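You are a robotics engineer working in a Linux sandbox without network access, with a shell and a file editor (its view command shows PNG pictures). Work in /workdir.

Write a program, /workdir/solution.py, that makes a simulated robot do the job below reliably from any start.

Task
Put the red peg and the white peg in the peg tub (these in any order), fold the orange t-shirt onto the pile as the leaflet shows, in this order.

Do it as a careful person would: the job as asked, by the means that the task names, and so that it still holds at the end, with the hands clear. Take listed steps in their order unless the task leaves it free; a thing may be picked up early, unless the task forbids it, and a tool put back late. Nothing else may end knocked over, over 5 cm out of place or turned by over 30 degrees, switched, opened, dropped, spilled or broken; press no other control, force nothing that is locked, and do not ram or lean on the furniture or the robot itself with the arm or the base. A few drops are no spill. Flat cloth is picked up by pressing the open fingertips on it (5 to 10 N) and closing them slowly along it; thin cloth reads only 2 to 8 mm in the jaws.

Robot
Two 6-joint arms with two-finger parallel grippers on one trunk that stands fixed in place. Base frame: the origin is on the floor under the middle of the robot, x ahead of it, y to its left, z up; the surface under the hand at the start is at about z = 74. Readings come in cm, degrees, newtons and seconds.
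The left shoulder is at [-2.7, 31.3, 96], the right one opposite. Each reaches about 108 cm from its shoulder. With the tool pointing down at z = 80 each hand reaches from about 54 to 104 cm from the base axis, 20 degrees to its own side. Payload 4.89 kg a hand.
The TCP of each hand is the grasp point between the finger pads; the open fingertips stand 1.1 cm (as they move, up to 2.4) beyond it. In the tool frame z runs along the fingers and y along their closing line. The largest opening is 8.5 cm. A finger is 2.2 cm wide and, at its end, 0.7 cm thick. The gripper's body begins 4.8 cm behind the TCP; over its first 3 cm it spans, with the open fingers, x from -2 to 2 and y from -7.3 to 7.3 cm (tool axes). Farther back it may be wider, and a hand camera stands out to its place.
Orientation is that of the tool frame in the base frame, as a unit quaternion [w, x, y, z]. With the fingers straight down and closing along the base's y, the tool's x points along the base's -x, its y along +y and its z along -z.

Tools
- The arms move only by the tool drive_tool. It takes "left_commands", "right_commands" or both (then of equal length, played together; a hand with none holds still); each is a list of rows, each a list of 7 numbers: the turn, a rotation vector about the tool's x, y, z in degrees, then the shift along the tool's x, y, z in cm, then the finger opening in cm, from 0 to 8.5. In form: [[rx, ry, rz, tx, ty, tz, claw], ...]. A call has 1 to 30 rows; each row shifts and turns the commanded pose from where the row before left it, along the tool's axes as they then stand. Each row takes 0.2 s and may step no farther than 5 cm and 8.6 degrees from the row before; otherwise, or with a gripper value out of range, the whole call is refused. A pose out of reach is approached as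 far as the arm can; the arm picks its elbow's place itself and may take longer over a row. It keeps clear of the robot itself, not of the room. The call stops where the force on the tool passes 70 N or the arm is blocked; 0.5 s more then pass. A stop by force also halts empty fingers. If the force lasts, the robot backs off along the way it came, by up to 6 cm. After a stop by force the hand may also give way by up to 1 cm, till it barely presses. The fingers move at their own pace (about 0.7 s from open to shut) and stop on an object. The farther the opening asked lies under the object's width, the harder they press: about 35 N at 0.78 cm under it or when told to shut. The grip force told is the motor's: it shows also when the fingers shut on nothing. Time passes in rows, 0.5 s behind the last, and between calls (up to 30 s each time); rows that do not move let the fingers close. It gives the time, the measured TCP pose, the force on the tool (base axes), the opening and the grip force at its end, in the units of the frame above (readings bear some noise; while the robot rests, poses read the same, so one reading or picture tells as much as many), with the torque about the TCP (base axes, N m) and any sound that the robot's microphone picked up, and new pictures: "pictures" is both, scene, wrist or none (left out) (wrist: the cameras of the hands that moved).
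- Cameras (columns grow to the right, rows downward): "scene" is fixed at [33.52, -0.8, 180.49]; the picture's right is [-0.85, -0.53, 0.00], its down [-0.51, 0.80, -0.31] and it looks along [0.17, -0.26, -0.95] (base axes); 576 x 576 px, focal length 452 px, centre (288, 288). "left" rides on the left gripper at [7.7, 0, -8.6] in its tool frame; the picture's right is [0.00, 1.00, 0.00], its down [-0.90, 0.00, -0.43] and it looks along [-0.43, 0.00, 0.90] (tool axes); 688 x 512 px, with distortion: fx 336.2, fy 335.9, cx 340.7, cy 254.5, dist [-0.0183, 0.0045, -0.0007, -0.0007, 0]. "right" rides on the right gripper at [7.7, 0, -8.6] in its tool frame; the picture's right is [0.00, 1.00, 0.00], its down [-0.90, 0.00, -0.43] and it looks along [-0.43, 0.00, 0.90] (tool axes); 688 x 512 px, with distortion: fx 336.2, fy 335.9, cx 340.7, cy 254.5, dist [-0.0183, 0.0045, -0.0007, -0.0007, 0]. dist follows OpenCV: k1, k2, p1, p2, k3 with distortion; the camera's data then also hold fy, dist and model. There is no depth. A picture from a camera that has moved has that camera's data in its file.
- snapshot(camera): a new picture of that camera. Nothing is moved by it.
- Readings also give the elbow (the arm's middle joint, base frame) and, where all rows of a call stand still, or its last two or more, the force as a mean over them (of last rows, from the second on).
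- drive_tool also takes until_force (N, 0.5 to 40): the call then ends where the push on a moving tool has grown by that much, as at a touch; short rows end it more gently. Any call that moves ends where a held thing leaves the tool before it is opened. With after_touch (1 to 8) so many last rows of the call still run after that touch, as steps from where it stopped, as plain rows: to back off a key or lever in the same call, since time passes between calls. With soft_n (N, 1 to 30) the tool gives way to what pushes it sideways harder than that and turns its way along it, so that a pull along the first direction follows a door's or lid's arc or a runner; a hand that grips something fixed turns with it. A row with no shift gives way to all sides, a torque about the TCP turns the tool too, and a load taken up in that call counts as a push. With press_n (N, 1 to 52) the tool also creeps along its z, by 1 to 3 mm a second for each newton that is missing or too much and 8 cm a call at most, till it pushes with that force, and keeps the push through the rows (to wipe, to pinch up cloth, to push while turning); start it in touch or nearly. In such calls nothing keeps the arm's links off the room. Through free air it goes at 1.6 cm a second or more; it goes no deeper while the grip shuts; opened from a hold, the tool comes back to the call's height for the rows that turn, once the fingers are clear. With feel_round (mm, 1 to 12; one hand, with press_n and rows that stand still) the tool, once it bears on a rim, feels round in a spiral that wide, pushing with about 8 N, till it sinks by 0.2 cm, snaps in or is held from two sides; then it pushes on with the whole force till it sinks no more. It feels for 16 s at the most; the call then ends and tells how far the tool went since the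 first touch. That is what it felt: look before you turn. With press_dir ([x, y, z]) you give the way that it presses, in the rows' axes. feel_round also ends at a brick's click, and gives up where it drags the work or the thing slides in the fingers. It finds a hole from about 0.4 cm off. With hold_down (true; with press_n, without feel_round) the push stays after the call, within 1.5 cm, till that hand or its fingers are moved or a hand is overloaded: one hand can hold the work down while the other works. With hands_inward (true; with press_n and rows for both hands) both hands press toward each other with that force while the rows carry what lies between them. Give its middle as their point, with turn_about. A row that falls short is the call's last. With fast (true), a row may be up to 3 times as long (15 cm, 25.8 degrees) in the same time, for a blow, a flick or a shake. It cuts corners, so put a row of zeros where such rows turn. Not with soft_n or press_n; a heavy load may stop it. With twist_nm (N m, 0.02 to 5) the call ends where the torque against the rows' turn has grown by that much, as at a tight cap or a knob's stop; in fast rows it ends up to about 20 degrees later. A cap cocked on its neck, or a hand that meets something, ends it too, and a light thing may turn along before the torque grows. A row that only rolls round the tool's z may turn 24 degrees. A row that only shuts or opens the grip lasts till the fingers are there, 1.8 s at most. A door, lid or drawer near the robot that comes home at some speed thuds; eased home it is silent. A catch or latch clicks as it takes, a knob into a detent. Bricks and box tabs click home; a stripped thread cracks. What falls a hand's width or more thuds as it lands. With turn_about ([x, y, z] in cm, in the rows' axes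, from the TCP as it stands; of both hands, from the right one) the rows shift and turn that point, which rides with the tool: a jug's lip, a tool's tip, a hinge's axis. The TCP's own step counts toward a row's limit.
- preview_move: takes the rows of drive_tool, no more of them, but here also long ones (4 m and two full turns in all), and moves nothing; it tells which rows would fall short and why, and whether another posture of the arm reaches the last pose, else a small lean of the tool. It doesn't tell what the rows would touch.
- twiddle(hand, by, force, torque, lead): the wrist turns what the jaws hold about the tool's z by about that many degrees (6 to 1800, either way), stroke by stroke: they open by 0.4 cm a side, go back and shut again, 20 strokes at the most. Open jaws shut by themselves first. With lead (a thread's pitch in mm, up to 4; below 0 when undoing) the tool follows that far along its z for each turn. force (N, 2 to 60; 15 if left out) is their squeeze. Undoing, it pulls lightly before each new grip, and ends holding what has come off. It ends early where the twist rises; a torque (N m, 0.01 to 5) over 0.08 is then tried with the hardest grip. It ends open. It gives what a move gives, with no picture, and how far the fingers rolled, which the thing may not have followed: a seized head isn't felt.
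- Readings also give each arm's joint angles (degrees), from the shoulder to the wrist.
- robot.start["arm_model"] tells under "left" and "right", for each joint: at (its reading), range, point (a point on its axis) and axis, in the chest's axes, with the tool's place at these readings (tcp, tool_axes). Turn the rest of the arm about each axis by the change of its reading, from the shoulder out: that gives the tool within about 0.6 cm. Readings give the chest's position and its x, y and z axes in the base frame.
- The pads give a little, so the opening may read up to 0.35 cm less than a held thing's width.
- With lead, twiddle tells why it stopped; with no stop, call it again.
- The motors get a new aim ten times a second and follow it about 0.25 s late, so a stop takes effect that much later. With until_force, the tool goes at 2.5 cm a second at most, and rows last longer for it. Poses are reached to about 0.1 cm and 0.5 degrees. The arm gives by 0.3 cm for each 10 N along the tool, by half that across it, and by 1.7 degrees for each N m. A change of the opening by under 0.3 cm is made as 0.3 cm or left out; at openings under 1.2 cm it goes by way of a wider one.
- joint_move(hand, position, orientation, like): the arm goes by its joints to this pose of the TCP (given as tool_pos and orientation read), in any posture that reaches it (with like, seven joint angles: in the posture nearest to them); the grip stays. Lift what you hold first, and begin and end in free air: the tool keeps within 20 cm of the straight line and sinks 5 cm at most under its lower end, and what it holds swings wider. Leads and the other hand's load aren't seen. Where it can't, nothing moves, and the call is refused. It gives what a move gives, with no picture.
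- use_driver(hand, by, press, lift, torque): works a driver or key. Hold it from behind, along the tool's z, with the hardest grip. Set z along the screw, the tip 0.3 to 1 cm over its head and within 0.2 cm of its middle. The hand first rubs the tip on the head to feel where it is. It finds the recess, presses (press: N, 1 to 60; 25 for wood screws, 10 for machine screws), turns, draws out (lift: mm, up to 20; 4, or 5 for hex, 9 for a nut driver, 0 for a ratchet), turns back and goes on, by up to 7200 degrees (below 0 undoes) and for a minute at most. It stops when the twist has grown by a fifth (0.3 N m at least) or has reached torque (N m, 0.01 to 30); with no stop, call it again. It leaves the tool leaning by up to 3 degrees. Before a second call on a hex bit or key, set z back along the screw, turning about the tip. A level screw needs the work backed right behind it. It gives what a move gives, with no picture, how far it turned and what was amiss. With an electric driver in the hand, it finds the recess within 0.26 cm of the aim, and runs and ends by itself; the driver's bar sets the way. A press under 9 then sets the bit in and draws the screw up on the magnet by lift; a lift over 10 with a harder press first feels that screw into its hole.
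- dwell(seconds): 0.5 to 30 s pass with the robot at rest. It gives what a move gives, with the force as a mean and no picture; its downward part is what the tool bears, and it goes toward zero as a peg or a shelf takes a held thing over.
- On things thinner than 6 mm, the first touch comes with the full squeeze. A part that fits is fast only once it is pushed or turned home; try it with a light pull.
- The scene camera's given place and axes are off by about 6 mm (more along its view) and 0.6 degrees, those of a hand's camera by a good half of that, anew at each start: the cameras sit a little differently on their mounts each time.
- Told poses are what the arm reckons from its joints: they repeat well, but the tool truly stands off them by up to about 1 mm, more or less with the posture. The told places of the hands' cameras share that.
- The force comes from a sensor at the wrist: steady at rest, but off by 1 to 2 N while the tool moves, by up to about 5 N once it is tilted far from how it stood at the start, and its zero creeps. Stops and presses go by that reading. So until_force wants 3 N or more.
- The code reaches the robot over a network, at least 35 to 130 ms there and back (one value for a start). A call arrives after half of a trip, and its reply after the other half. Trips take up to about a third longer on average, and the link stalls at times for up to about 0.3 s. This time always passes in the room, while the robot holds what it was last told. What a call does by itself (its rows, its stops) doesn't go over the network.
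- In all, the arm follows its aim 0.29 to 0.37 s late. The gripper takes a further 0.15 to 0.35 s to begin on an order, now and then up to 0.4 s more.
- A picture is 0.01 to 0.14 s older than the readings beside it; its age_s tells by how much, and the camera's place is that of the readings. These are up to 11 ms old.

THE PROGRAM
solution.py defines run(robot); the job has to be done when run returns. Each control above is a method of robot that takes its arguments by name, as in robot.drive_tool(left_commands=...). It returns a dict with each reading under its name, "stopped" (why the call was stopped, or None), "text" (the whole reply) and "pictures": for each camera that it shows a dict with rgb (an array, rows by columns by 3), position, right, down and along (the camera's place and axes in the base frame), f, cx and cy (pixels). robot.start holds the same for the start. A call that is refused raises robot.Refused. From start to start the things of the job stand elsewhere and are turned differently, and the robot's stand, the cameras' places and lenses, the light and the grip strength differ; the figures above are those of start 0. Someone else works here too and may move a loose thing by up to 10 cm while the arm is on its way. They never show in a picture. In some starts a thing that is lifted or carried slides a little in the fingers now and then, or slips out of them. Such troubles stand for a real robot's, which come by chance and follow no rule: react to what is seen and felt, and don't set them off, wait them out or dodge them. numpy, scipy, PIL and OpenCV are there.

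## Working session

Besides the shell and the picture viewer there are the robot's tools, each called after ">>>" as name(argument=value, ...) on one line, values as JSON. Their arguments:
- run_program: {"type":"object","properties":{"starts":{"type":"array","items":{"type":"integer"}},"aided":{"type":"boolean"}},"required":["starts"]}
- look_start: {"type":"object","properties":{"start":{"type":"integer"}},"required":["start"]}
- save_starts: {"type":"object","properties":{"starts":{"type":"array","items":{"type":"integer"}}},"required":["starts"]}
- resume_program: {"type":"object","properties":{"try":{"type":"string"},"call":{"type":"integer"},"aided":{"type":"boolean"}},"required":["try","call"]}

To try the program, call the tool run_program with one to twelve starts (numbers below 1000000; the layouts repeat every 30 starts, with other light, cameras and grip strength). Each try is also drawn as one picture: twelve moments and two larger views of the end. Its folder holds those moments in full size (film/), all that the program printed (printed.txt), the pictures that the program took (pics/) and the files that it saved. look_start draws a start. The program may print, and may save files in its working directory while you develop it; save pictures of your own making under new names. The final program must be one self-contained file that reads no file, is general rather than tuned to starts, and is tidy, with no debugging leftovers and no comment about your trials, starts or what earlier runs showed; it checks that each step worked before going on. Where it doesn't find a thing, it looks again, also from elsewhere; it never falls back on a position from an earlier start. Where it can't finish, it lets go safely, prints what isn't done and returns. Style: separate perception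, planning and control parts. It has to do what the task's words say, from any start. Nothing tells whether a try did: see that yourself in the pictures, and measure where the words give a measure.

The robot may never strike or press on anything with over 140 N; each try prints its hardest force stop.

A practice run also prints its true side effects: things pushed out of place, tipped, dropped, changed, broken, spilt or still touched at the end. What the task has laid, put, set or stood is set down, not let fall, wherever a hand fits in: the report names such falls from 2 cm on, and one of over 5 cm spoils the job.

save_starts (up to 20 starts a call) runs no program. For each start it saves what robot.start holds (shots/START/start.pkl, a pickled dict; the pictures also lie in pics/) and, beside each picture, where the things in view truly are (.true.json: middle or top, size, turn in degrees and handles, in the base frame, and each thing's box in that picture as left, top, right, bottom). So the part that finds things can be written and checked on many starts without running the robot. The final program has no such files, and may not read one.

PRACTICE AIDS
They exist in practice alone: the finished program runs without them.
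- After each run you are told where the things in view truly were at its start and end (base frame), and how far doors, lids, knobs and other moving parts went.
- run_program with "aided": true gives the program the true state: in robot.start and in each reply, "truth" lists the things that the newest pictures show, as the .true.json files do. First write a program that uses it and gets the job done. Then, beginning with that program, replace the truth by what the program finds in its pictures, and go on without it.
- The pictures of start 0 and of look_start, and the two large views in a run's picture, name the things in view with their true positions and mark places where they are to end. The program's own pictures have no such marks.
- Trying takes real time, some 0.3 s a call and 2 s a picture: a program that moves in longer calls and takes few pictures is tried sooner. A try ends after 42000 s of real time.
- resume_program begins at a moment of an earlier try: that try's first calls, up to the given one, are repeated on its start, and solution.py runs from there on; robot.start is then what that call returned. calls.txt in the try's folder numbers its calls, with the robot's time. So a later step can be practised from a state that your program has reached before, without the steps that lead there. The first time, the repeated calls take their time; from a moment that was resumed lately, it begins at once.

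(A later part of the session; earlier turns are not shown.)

```bash
cd /workdir; dev/py dev/meas.py 023 | grep -E "==|up 1" | cut -c1-190; python3 - <<'EOF'
import cv2,glob,numpy as np
ims=[]
for d in sorted(glob.glob('/workdir/runs/023_start*')):
    f=sorted(glob.glob(d+'/pics/*.png'))[-1]; im=cv2.imread(f)[0:330,130:560].copy(); cv2.putText(im,d[-3:]+' '+f.split('/')[-1],(5,20),0,.6,(0,0,0),2); ims.append(im)
cv2.imwrite('/workdir/pics/final023.png',np.vstack([np.hstack(ims[i:i+4]) for i in (0,4,8)]))
EOF
(OMP_NUM_THREADS=1 python3 -W ignore dev/replay.py 023_start362 >/dev/null 2>&1 &)
```

```text
== 362
== 364
   197_right.png up 1 on 0 [24.8, 20.3] 71.5 size [21.5, 18.9] near a 21.4
   214_right.png up 1 on 1 [12.8, -10.7] -3.3 size [21.7, 18.9] edges [[-1.6, -0.6], [-2.2, -0.2]] tips [21.5, 21.1] []
   223_right.png up 1 on 1 [14.1, -10.8] -1.7 size [22.2, 19.1] edges [[-0.4, -0.7], [-0.8, -0.6]] tips [21.9, 21.4] []
   232_right.png up 1 on 1 [14.6, -10.9] -1.1 size [22.2, 19.1] edges [[0.2, -0.9], [-0.4, -0.8]] tips [21.9, 21.5] []
   241_right.png up 1 on 1 [14.6, -11.0] -1.1 size [22.2, 19.1] edges [[0.2, -0.9], [-0.4, -0.8]] tips [21.9, 21.5] []
== 367
   200_right.png up 1 on 1 [14.1, -10.3] -2.3 size [21.7, 18.9] edges [[0.1, -0.5], [-1.1, -0.3]] tips [21.1, 21.4] []
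   209_right.png up 1 on 1 [14.3, -10.3] -2.2 size [22.0, 18.9] edges [[0.3, -0.5], [-0.7, -0.3]] tips [21.2, 21.7] []
   217_right.png up 1 on 1 [15.1, -10.2] -3.1 size [21.9, 18.9] edges [[0.9, -0.6], [-0.1, -0.1]] tips [21.2, 21.6] []
   226_right.png up 1 on 1 [15.4, -10.3] -3.8 size [22.3, 19.3] edges [[1.1, -1.0], [0.3, -0.1]] tips [21.2, 22.0] []
== 369
   231_right.png up 1 on 1 [14.8, -10.3] 2.6 size [21.6, 20.5] edges [[0.5, -1.3], [-0.3, 0.6]] tips [20.4, 21.0] []
   239_right.png up 1 on 1 [15.5, -10.1] 2.3 size [22.2, 20.4] edges [[0.9, -1.1], [0.7, 0.6]] tips [20.7, 21.6] []
   248_right.png up 1 on 1 [15.7, -10.1] 2.7 size [22.2, 20.5] edges [[1.3, -1.3], [1.1, 0.6]] tips [20.8, 21.8] []
== 372
   197_left.png up 1 on 0 [12.1, 20.9] 86.6 size [22.9, 17.6] near a 11.5
   214_right.png up 1 on 1 [12.7, -9.2] -2.2 size [21.7, 17.6] edges [[0.1, 1.6], [-1.1, 0.5]] tips [21.2, 21.3] []
   222_right.png up 1 on 1 [13.3, -9.2] -2.1 size [22.5, 17.6] edges [[0.3, 1.5], [-0.2, 0.5]] tips [21.8, 21.9] []
== 374
   184_left.png up 1 on 0 [17.0, 22.5] 102.3 size [22.2, 17.6] near a 19.3
   201_right.png up 1 on 1 [15.4, -9.4] -2.5 size [21.3, 17.5] edges [[-0.0, 1.2], [-1.3, 0.1]] tips [21.1, 21.0] []
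   209_right.png up 1 on 1 [15.8, -9.4] -2.8 size [21.6, 17.5] edges [[0.3, 1.1], [-1.0, 0.1]] tips [21.0, 21.3] []
   218_right.png up 1 on 1 [16.0, -9.4] -3.0 size [21.7, 17.6] edges [[0.4, 1.1], [-0.8, 0.1]] tips [21.1, 21.4] []
== 377
   183_left.png up 1 on 0 [24.3, 20.9] 75.8 size [21.3, 19.3] near a 21.7
   201_right.png up 1 on 1 [14.5, -10.4] 1.0 size [21.6, 19.6] edges [[0.5, -0.8], [-0.6, -0.1]] tips [20.9, 21.2] []
   210_right.png up 1 on 1 [14.9, -10.4] 1.0 size [21.8, 19.6] edges [[0.9, -0.8], [-0.2, -0.1]] tips [21.5, 21.1] []
   219_right.png up 1 on 1 [15.1, -10.4] 0.9 size [21.8, 19.6] edges [[1.1, -0.9], [0.2, -0.1]] tips [21.3, 21.5] []
   228_right.png up 1 on 1 [15.2, -10.4] 1.0 size [21.8, 19.6] edges [[1.3, -0.8], [0.4, -0.1]] tips [21.4, 21.6] []
== 379
   197_left.png up 1 on 0 [29.7, 17.3] 103.0 size [21.4, 19.7] near a 32.1
   215_right.png up 1 on 1 [15.1, -10.8] -6.8 size [21.4, 20.1] edges [[0.3, -1.4], [-0.7, 0.5]] tips [21.1, 21.1] []
   224_right.png up 1 on 1 [15.4, -10.9] -7.5 size [22.0, 20.2] edges [[0.5, -1.5], [-0.1, 0.5]] tips [21.8, 21.7] []
== 382
   195_left.png up 1 on 0 [24.5, 32.1] 101.3 size [21.6, 18.6] near a 26.6
   213_right.png up 1 on 1 [13.4, -9.1] -5.0 size [21.2, 18.3] edges [[-1.5, 0.7], [-2.6, 0.8]] tips [20.6, 21.0] ['its edges are off those of the pile']
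   222_right.png up 1 on 1 [14.3, -9.1] -4.7 size [22.2, 18.1] edges [[-1.1, 0.8], [-1.1, 1.0]] tips [21.8, 22.0] []
== 384
   192_right.png up 1 on 0 [32.9, 18.0] 109.9 size [21.6, 19.0] near a 36.6
   209_right.png up 1 on 1 [17.6, -10.9] 5.3 size [21.2, 19.3] edges [[0.8, -1.6], [-0.1, -0.5]] tips [20.3, 21.0] []
   218_right.png up 1 on 1 [18.0, -10.8] 4.9 size [21.4, 19.2] edges [[1.2, -1.6], [-0.0, -0.6]] tips [21.1, 20.7] []
   227_right.png up 1 on 1 [18.1, -10.8] 4.7 size [21.3, 19.2] edges [[1.3, -1.6], [0.4, -0.6]] tips [21.1, 20.9] []
   236_right.png up 1 on 1 [18.2, -10.8] 4.8 size [21.4, 19.2] edges [[1.4, -1.6], [0.4, -0.6]] tips [21.1, 20.9] []
== 387
   182_left.png up 1 on 0 [14.5, 21.4] 90.5 size [21.8, 17.9] near a 14.6
   199_right.png up 1 on 1 [15.4, -9.9] 1.1 size [21.9, 17.8] edges [[0.3, 0.6], [-0.6, -0.4]] tips [21.4, 21.7] []
== 389
   202_right.png up 1 on 1 [14.9, -10.7] -0.8 size [22.2, 19.5] edges [[0.2, -0.9], [-0.6, -0.3]] tips [21.2, 21.9] []
   210_right.png up 1 on 1 [15.0, -10.7] -1.1 size [22.3, 19.6] edges [[0.2, -1.0], [-0.6, -0.3]] tips [21.4, 22.0] []
```

View /workdir/pics/final023.png

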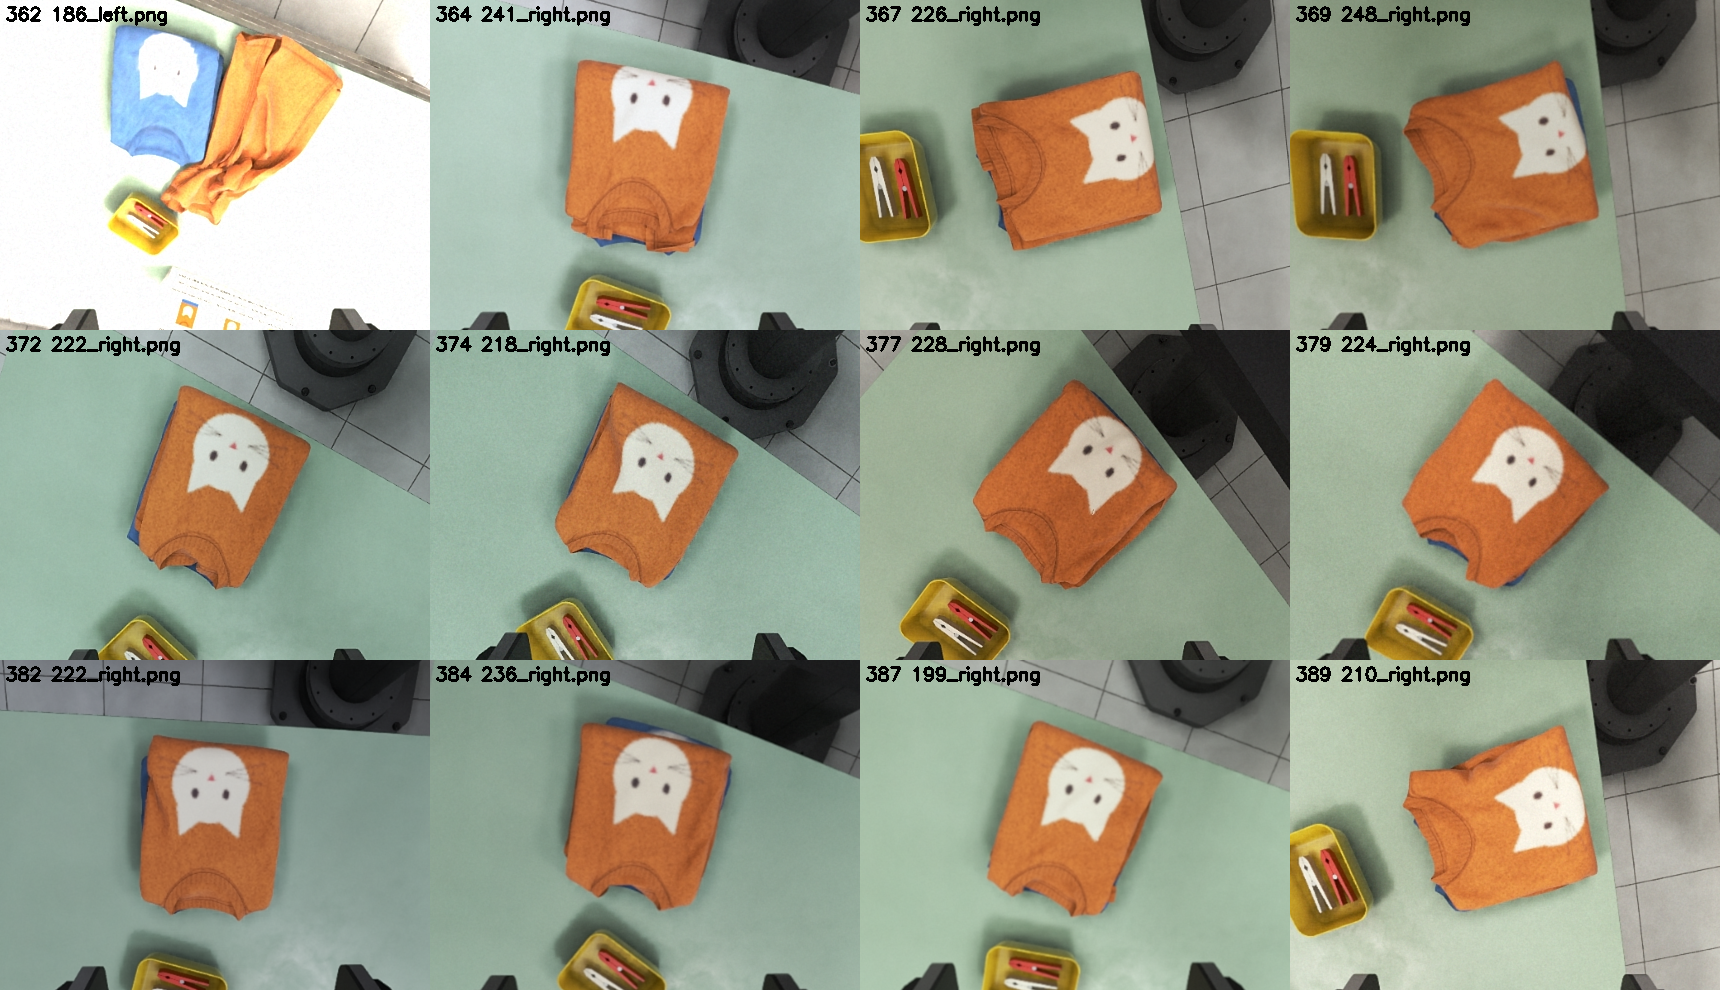

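```bash
cd /workdir && cmp solution.py old/solution_023.py && echo same_as_023 && python3 -m py_compile solution.py && wc -l solution.py && grep -nE "open\(|imwrite|imread|pickle|np\.(save|load)|truth" solution.py; echo ---; cat /tmp/replay/023_start362.txt | tail -60; echo ---; ps aux | grep -i replay | grep -v grep | head
```

```text
same_as_023
1805 solution.py
530:    def lies_open(self, slack):
1661:                return not is_heap(points) and Outline(points, 0, 22.5).lies_open(slack)
---
  pile [14.6, -12.3] 5.4 [22.8, 18.8] tub 
-- peg
  pile [14.6, -12.4] 5.5 [22.7, 18.8] tub [40.8, -9.9]
-- flat
  plan 068_right.png cost 39.1 pen 8.0 {'l': ([5.1, 22.5, 1.0, -53.1, 0.0, 0.0], 217.0), 'r': ([15.7, 8.5, 1.0, 126.9, -19.2, 25.6], 217.0)} to [14.0, 20.9, 0.0]
  plan 086_left.png cost 207.7 pen 18.0 {'l': ([11.5, 33.8, 0.7, 84.4, 2.3, 23.9], 174.0), 'r': ([9.0, 8.6, 0.7, 84.4, 2.0, 19.9], 174.0)} to [22.2, 22.9, 0.0]
-- side
  plan 110_left.png cost 29.0 pen 0.0 {'r': ([32.9, 0.9, 0.7, -0.5, 24.0, 4.8], 269.0), 'l': ([4.7, 8.1, 0.7, -0.5, 0.0, 5.0], 269.0)} to [23.1, 8.8, -0.5]
  meas 125_left.png [-0.3, -2.8] -9.0 len 40.6 w 8.8 L [15.5, 17.6, 15.0, 16.0, 20.0, 23.3, 23.6, 24.1] R [-4.9, -5.3, -6.5, -12.5, -14.3, -19.6, -11.6, -9.8]
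  plan 125_left.png cost 59.4 pen 9.0 {'r': ([37.3, 8.0, 0.7, 217.4, 37.1, 23.9], 82.0), 'l': ([3.8, 11.4, 0.7, -7.6, -0.7, -5.0], 82.0)} to [19.8, -5.4, -7.6]
---
```

```bash
cd /workdir && ls; ls -d */*023* 2>/dev/null | head -30
```

```text
__pycache__
dev
old
pics
runs
shots
solution.py
src
start0
old/solution_023.py
old/src_023
pics/final023.png
pics/stages023_0.png
pics/stages023_1.png
pics/stages023_2.png
runs/023_start362
runs/023_start364
runs/023_start367
runs/023_start369
runs/023_start372
runs/023_start374
runs/023_start377
runs/023_start379
runs/023_start382
runs/023_start384
runs/023_start387
runs/023_start389
```

```bash
sleep 45; cat /tmp/replay/023_start362.txt | tail -30; echo ---; cat /workdir/runs/023_start362/printed.txt | tail; echo ---; ls /workdir/runs/023_start362/pics | grep png | tail -20; cd /workdir; for d in runs/023_start*; do echo "== $d"; cat $d/printed.txt; done
```

```text
  pile [14.6, -12.3] 5.4 [22.8, 18.8] tub 
-- peg
  pile [14.6, -12.4] 5.5 [22.7, 18.8] tub [40.8, -9.9]
-- flat
  plan 068_right.png cost 39.1 pen 8.0 {'l': ([5.1, 22.5, 1.0, -53.1, 0.0, 0.0], 217.0), 'r': ([15.7, 8.5, 1.0, 126.9, -19.2, 25.6], 217.0)} to [14.0, 20.9, 0.0]
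  plan 086_left.png cost 207.7 pen 18.0 {'l': ([11.5, 33.8, 0.7, 84.4, 2.3, 23.9], 174.0), 'r': ([9.0, 8.6, 0.7, 84.4, 2.0, 19.9], 174.0)} to [22.2, 22.9, 0.0]
-- side
  plan 110_left.png cost 29.0 pen 0.0 {'r': ([32.9, 0.9, 0.7, -0.5, 24.0, 4.8], 269.0), 'l': ([4.7, 8.1, 0.7, -0.5, 0.0, 5.0], 269.0)} to [23.1, 8.8, -0.5]
  meas 125_left.png [-0.3, -2.8] -9.0 len 40.6 w 8.8 L [15.5, 17.6, 15.0, 16.0, 20.0, 23.3, 23.6, 24.1] R [-4.9, -5.3, -6.5, -12.5, -14.3, -19.6, -11.6, -9.8]
  plan 125_left.png cost 59.4 pen 9.0 {'r': ([37.3, 8.0, 0.7, 217.4, 37.1, 23.9], 82.0), 'l': ([3.8, 11.4, 0.7, -7.6, -0.7, -5.0], 82.0)} to [19.8, -5.4, -7.6]
  meas 142_left.png [-0.7, 13.2] -15.8 len 42.3 w 21.9 L [2.6, 5.5, 5.6, 8.2, 11.3, 17.0, 14.5, 10.5] R [11.1, 16.2, 13.4, 11.1, 9.1, 7.0, 8.0, 9.0]
  plan 142_left.png cost 20.3 pen 0.0 {'l': ([28.4, 22.3, 0.7, -0.8, 43.9, -5.4], 74.0)} to [19.6, 7.5, -15.8]
  meas 157_left.png [-1.8, 5.2] -5.4 len 40.9 w 17.0 L [10.9, 2.0, 5.6, 11.3, 14.0, 12.3, 10.5, 13.0] R [5.6, 8.3, 6.6, 5.4, 4.5, 3.8, 6.4, 8.1]
  plan 157_left.png cost 5.2 pen 0.0 {'l': ([22.2, 16.3, 0.7, -5.4, 19.4, -6.8], 85.0)} to [18.6, 3.3, -5.4]
  meas 171_left.png [2.8, 16.0] -34.5 len 53.6 w 20.6 L [1.9, 5.3, 8.5, 10.4, 14.6, 16.8, 16.6, 3.8] R [10.0, 14.5, 14.1, 10.7, 6.3, 2.2, 1.3, 0.2]
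  plan 171_left.png cost 40.5 pen 9.0 {'l': ([33.2, 14.3, 0.7, -4.5, 47.5, -8.1], 55.0)} to [24.9, 0.9, -34.5]
  meas 186_left.png [12.9, 16.5] -66.8 len 31.2 w 23.2 L [4.6, 7.1, 9.8, 12.5, 16.1, 15.7, nan, nan] R [15.5, 17.4, 18.2, 8.9, -4.1, -6.6, nan, nan]
Not done: fold the shirt onto the pile (folding a side in did not work).
---
Not done: fold the shirt onto the pile (folding a side in did not work).
---
046_right.png
049_right.png
056_right.png
060_right.png
064_left.png
068_right.png
086_left.png
104_left.png
107_left.png
110_left.png
125_left.png
133_right.png
134_left.png
142_left.png
149_left.png
157_left.png
164_left.png
171_left.png
178_left.png
186_left.png
== runs/023_start362
Not done: fold the shirt onto the pile (folding a side in did not work).
== runs/023_start364
== runs/023_start367
stowing the pegs: the peg is not between the fingers
== runs/023_start369
stowing the pegs: the peg is not between the fingers
stowing the pegs: the peg is not between the fingers
== runs/023_start372
stowing the pegs: the peg is not between the fingers
== runs/023_start374
== runs/023_start377
== runs/023_start379
stowing the pegs: the fingers did not get the peg
== runs/023_start382
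turning the shirt over: the fingers got more than the shirt
== runs/023_start384
== runs/023_start387
== runs/023_start389
folding a side in: a move was stopped: stopped in row 4 (right hand): the held thing left the tool; the commanded pose is now the measured one
```

```bash
cd /workdir && python3 -c "
from PIL import Image, ImageDraw
n=['068_right','086_left','110_left','125_left','142_left','186_left']
W,H=516,384
im=Image.new('RGB',(W*3,H*2))
for i,k in enumerate(n):
    p=Image.open(f'runs/023_start362/pics/{k}.png').convert('RGB').resize((W,H))
    ImageDraw.Draw(p).text((5,5),k,fill=(0,0,255))
    im.paste(p,((i%3)*W,(i//3)*H))
im.save('pics/fail362.png')"
```

```text
(no output)
```

View /workdir/pics/fail362.png

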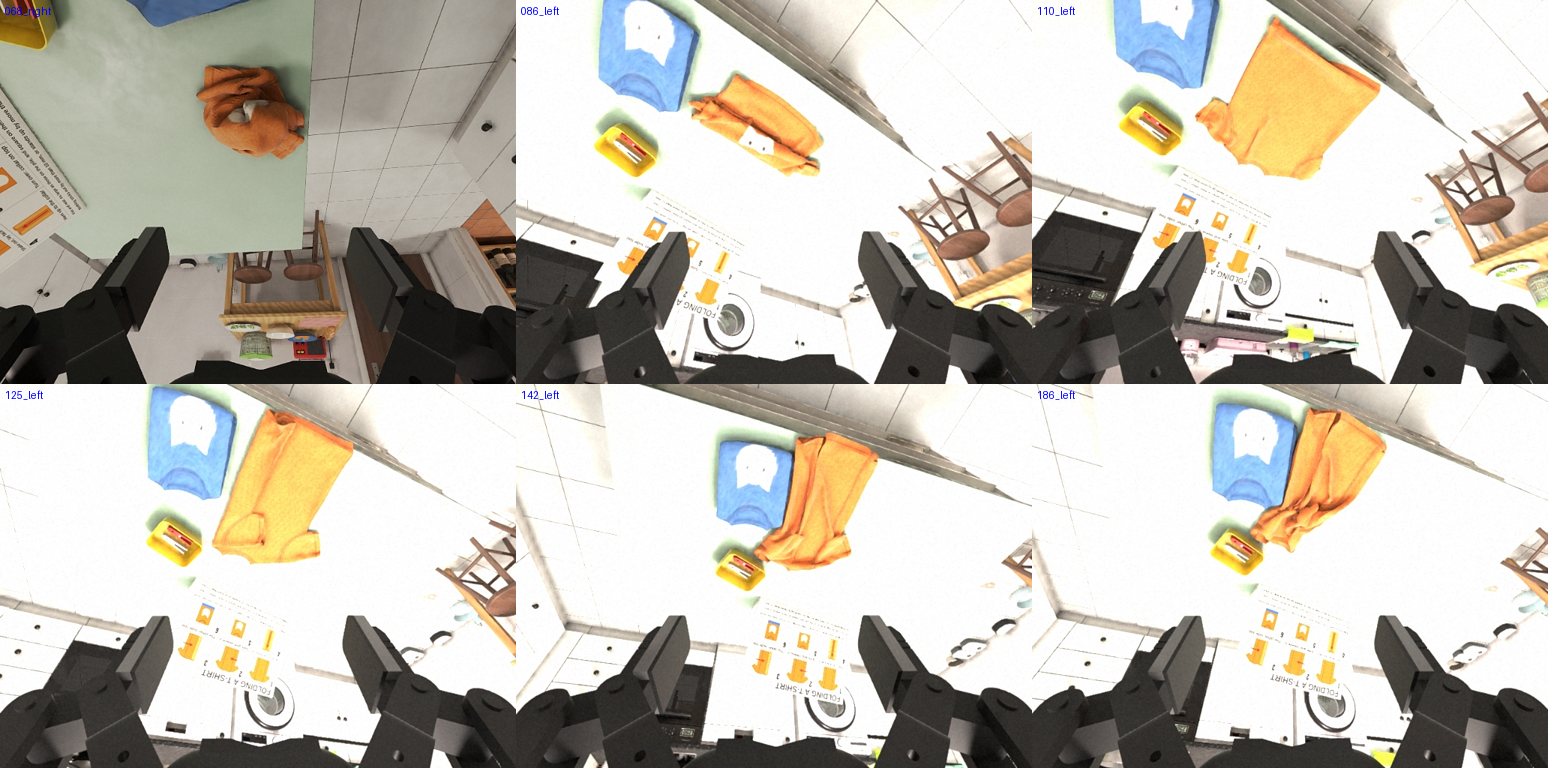

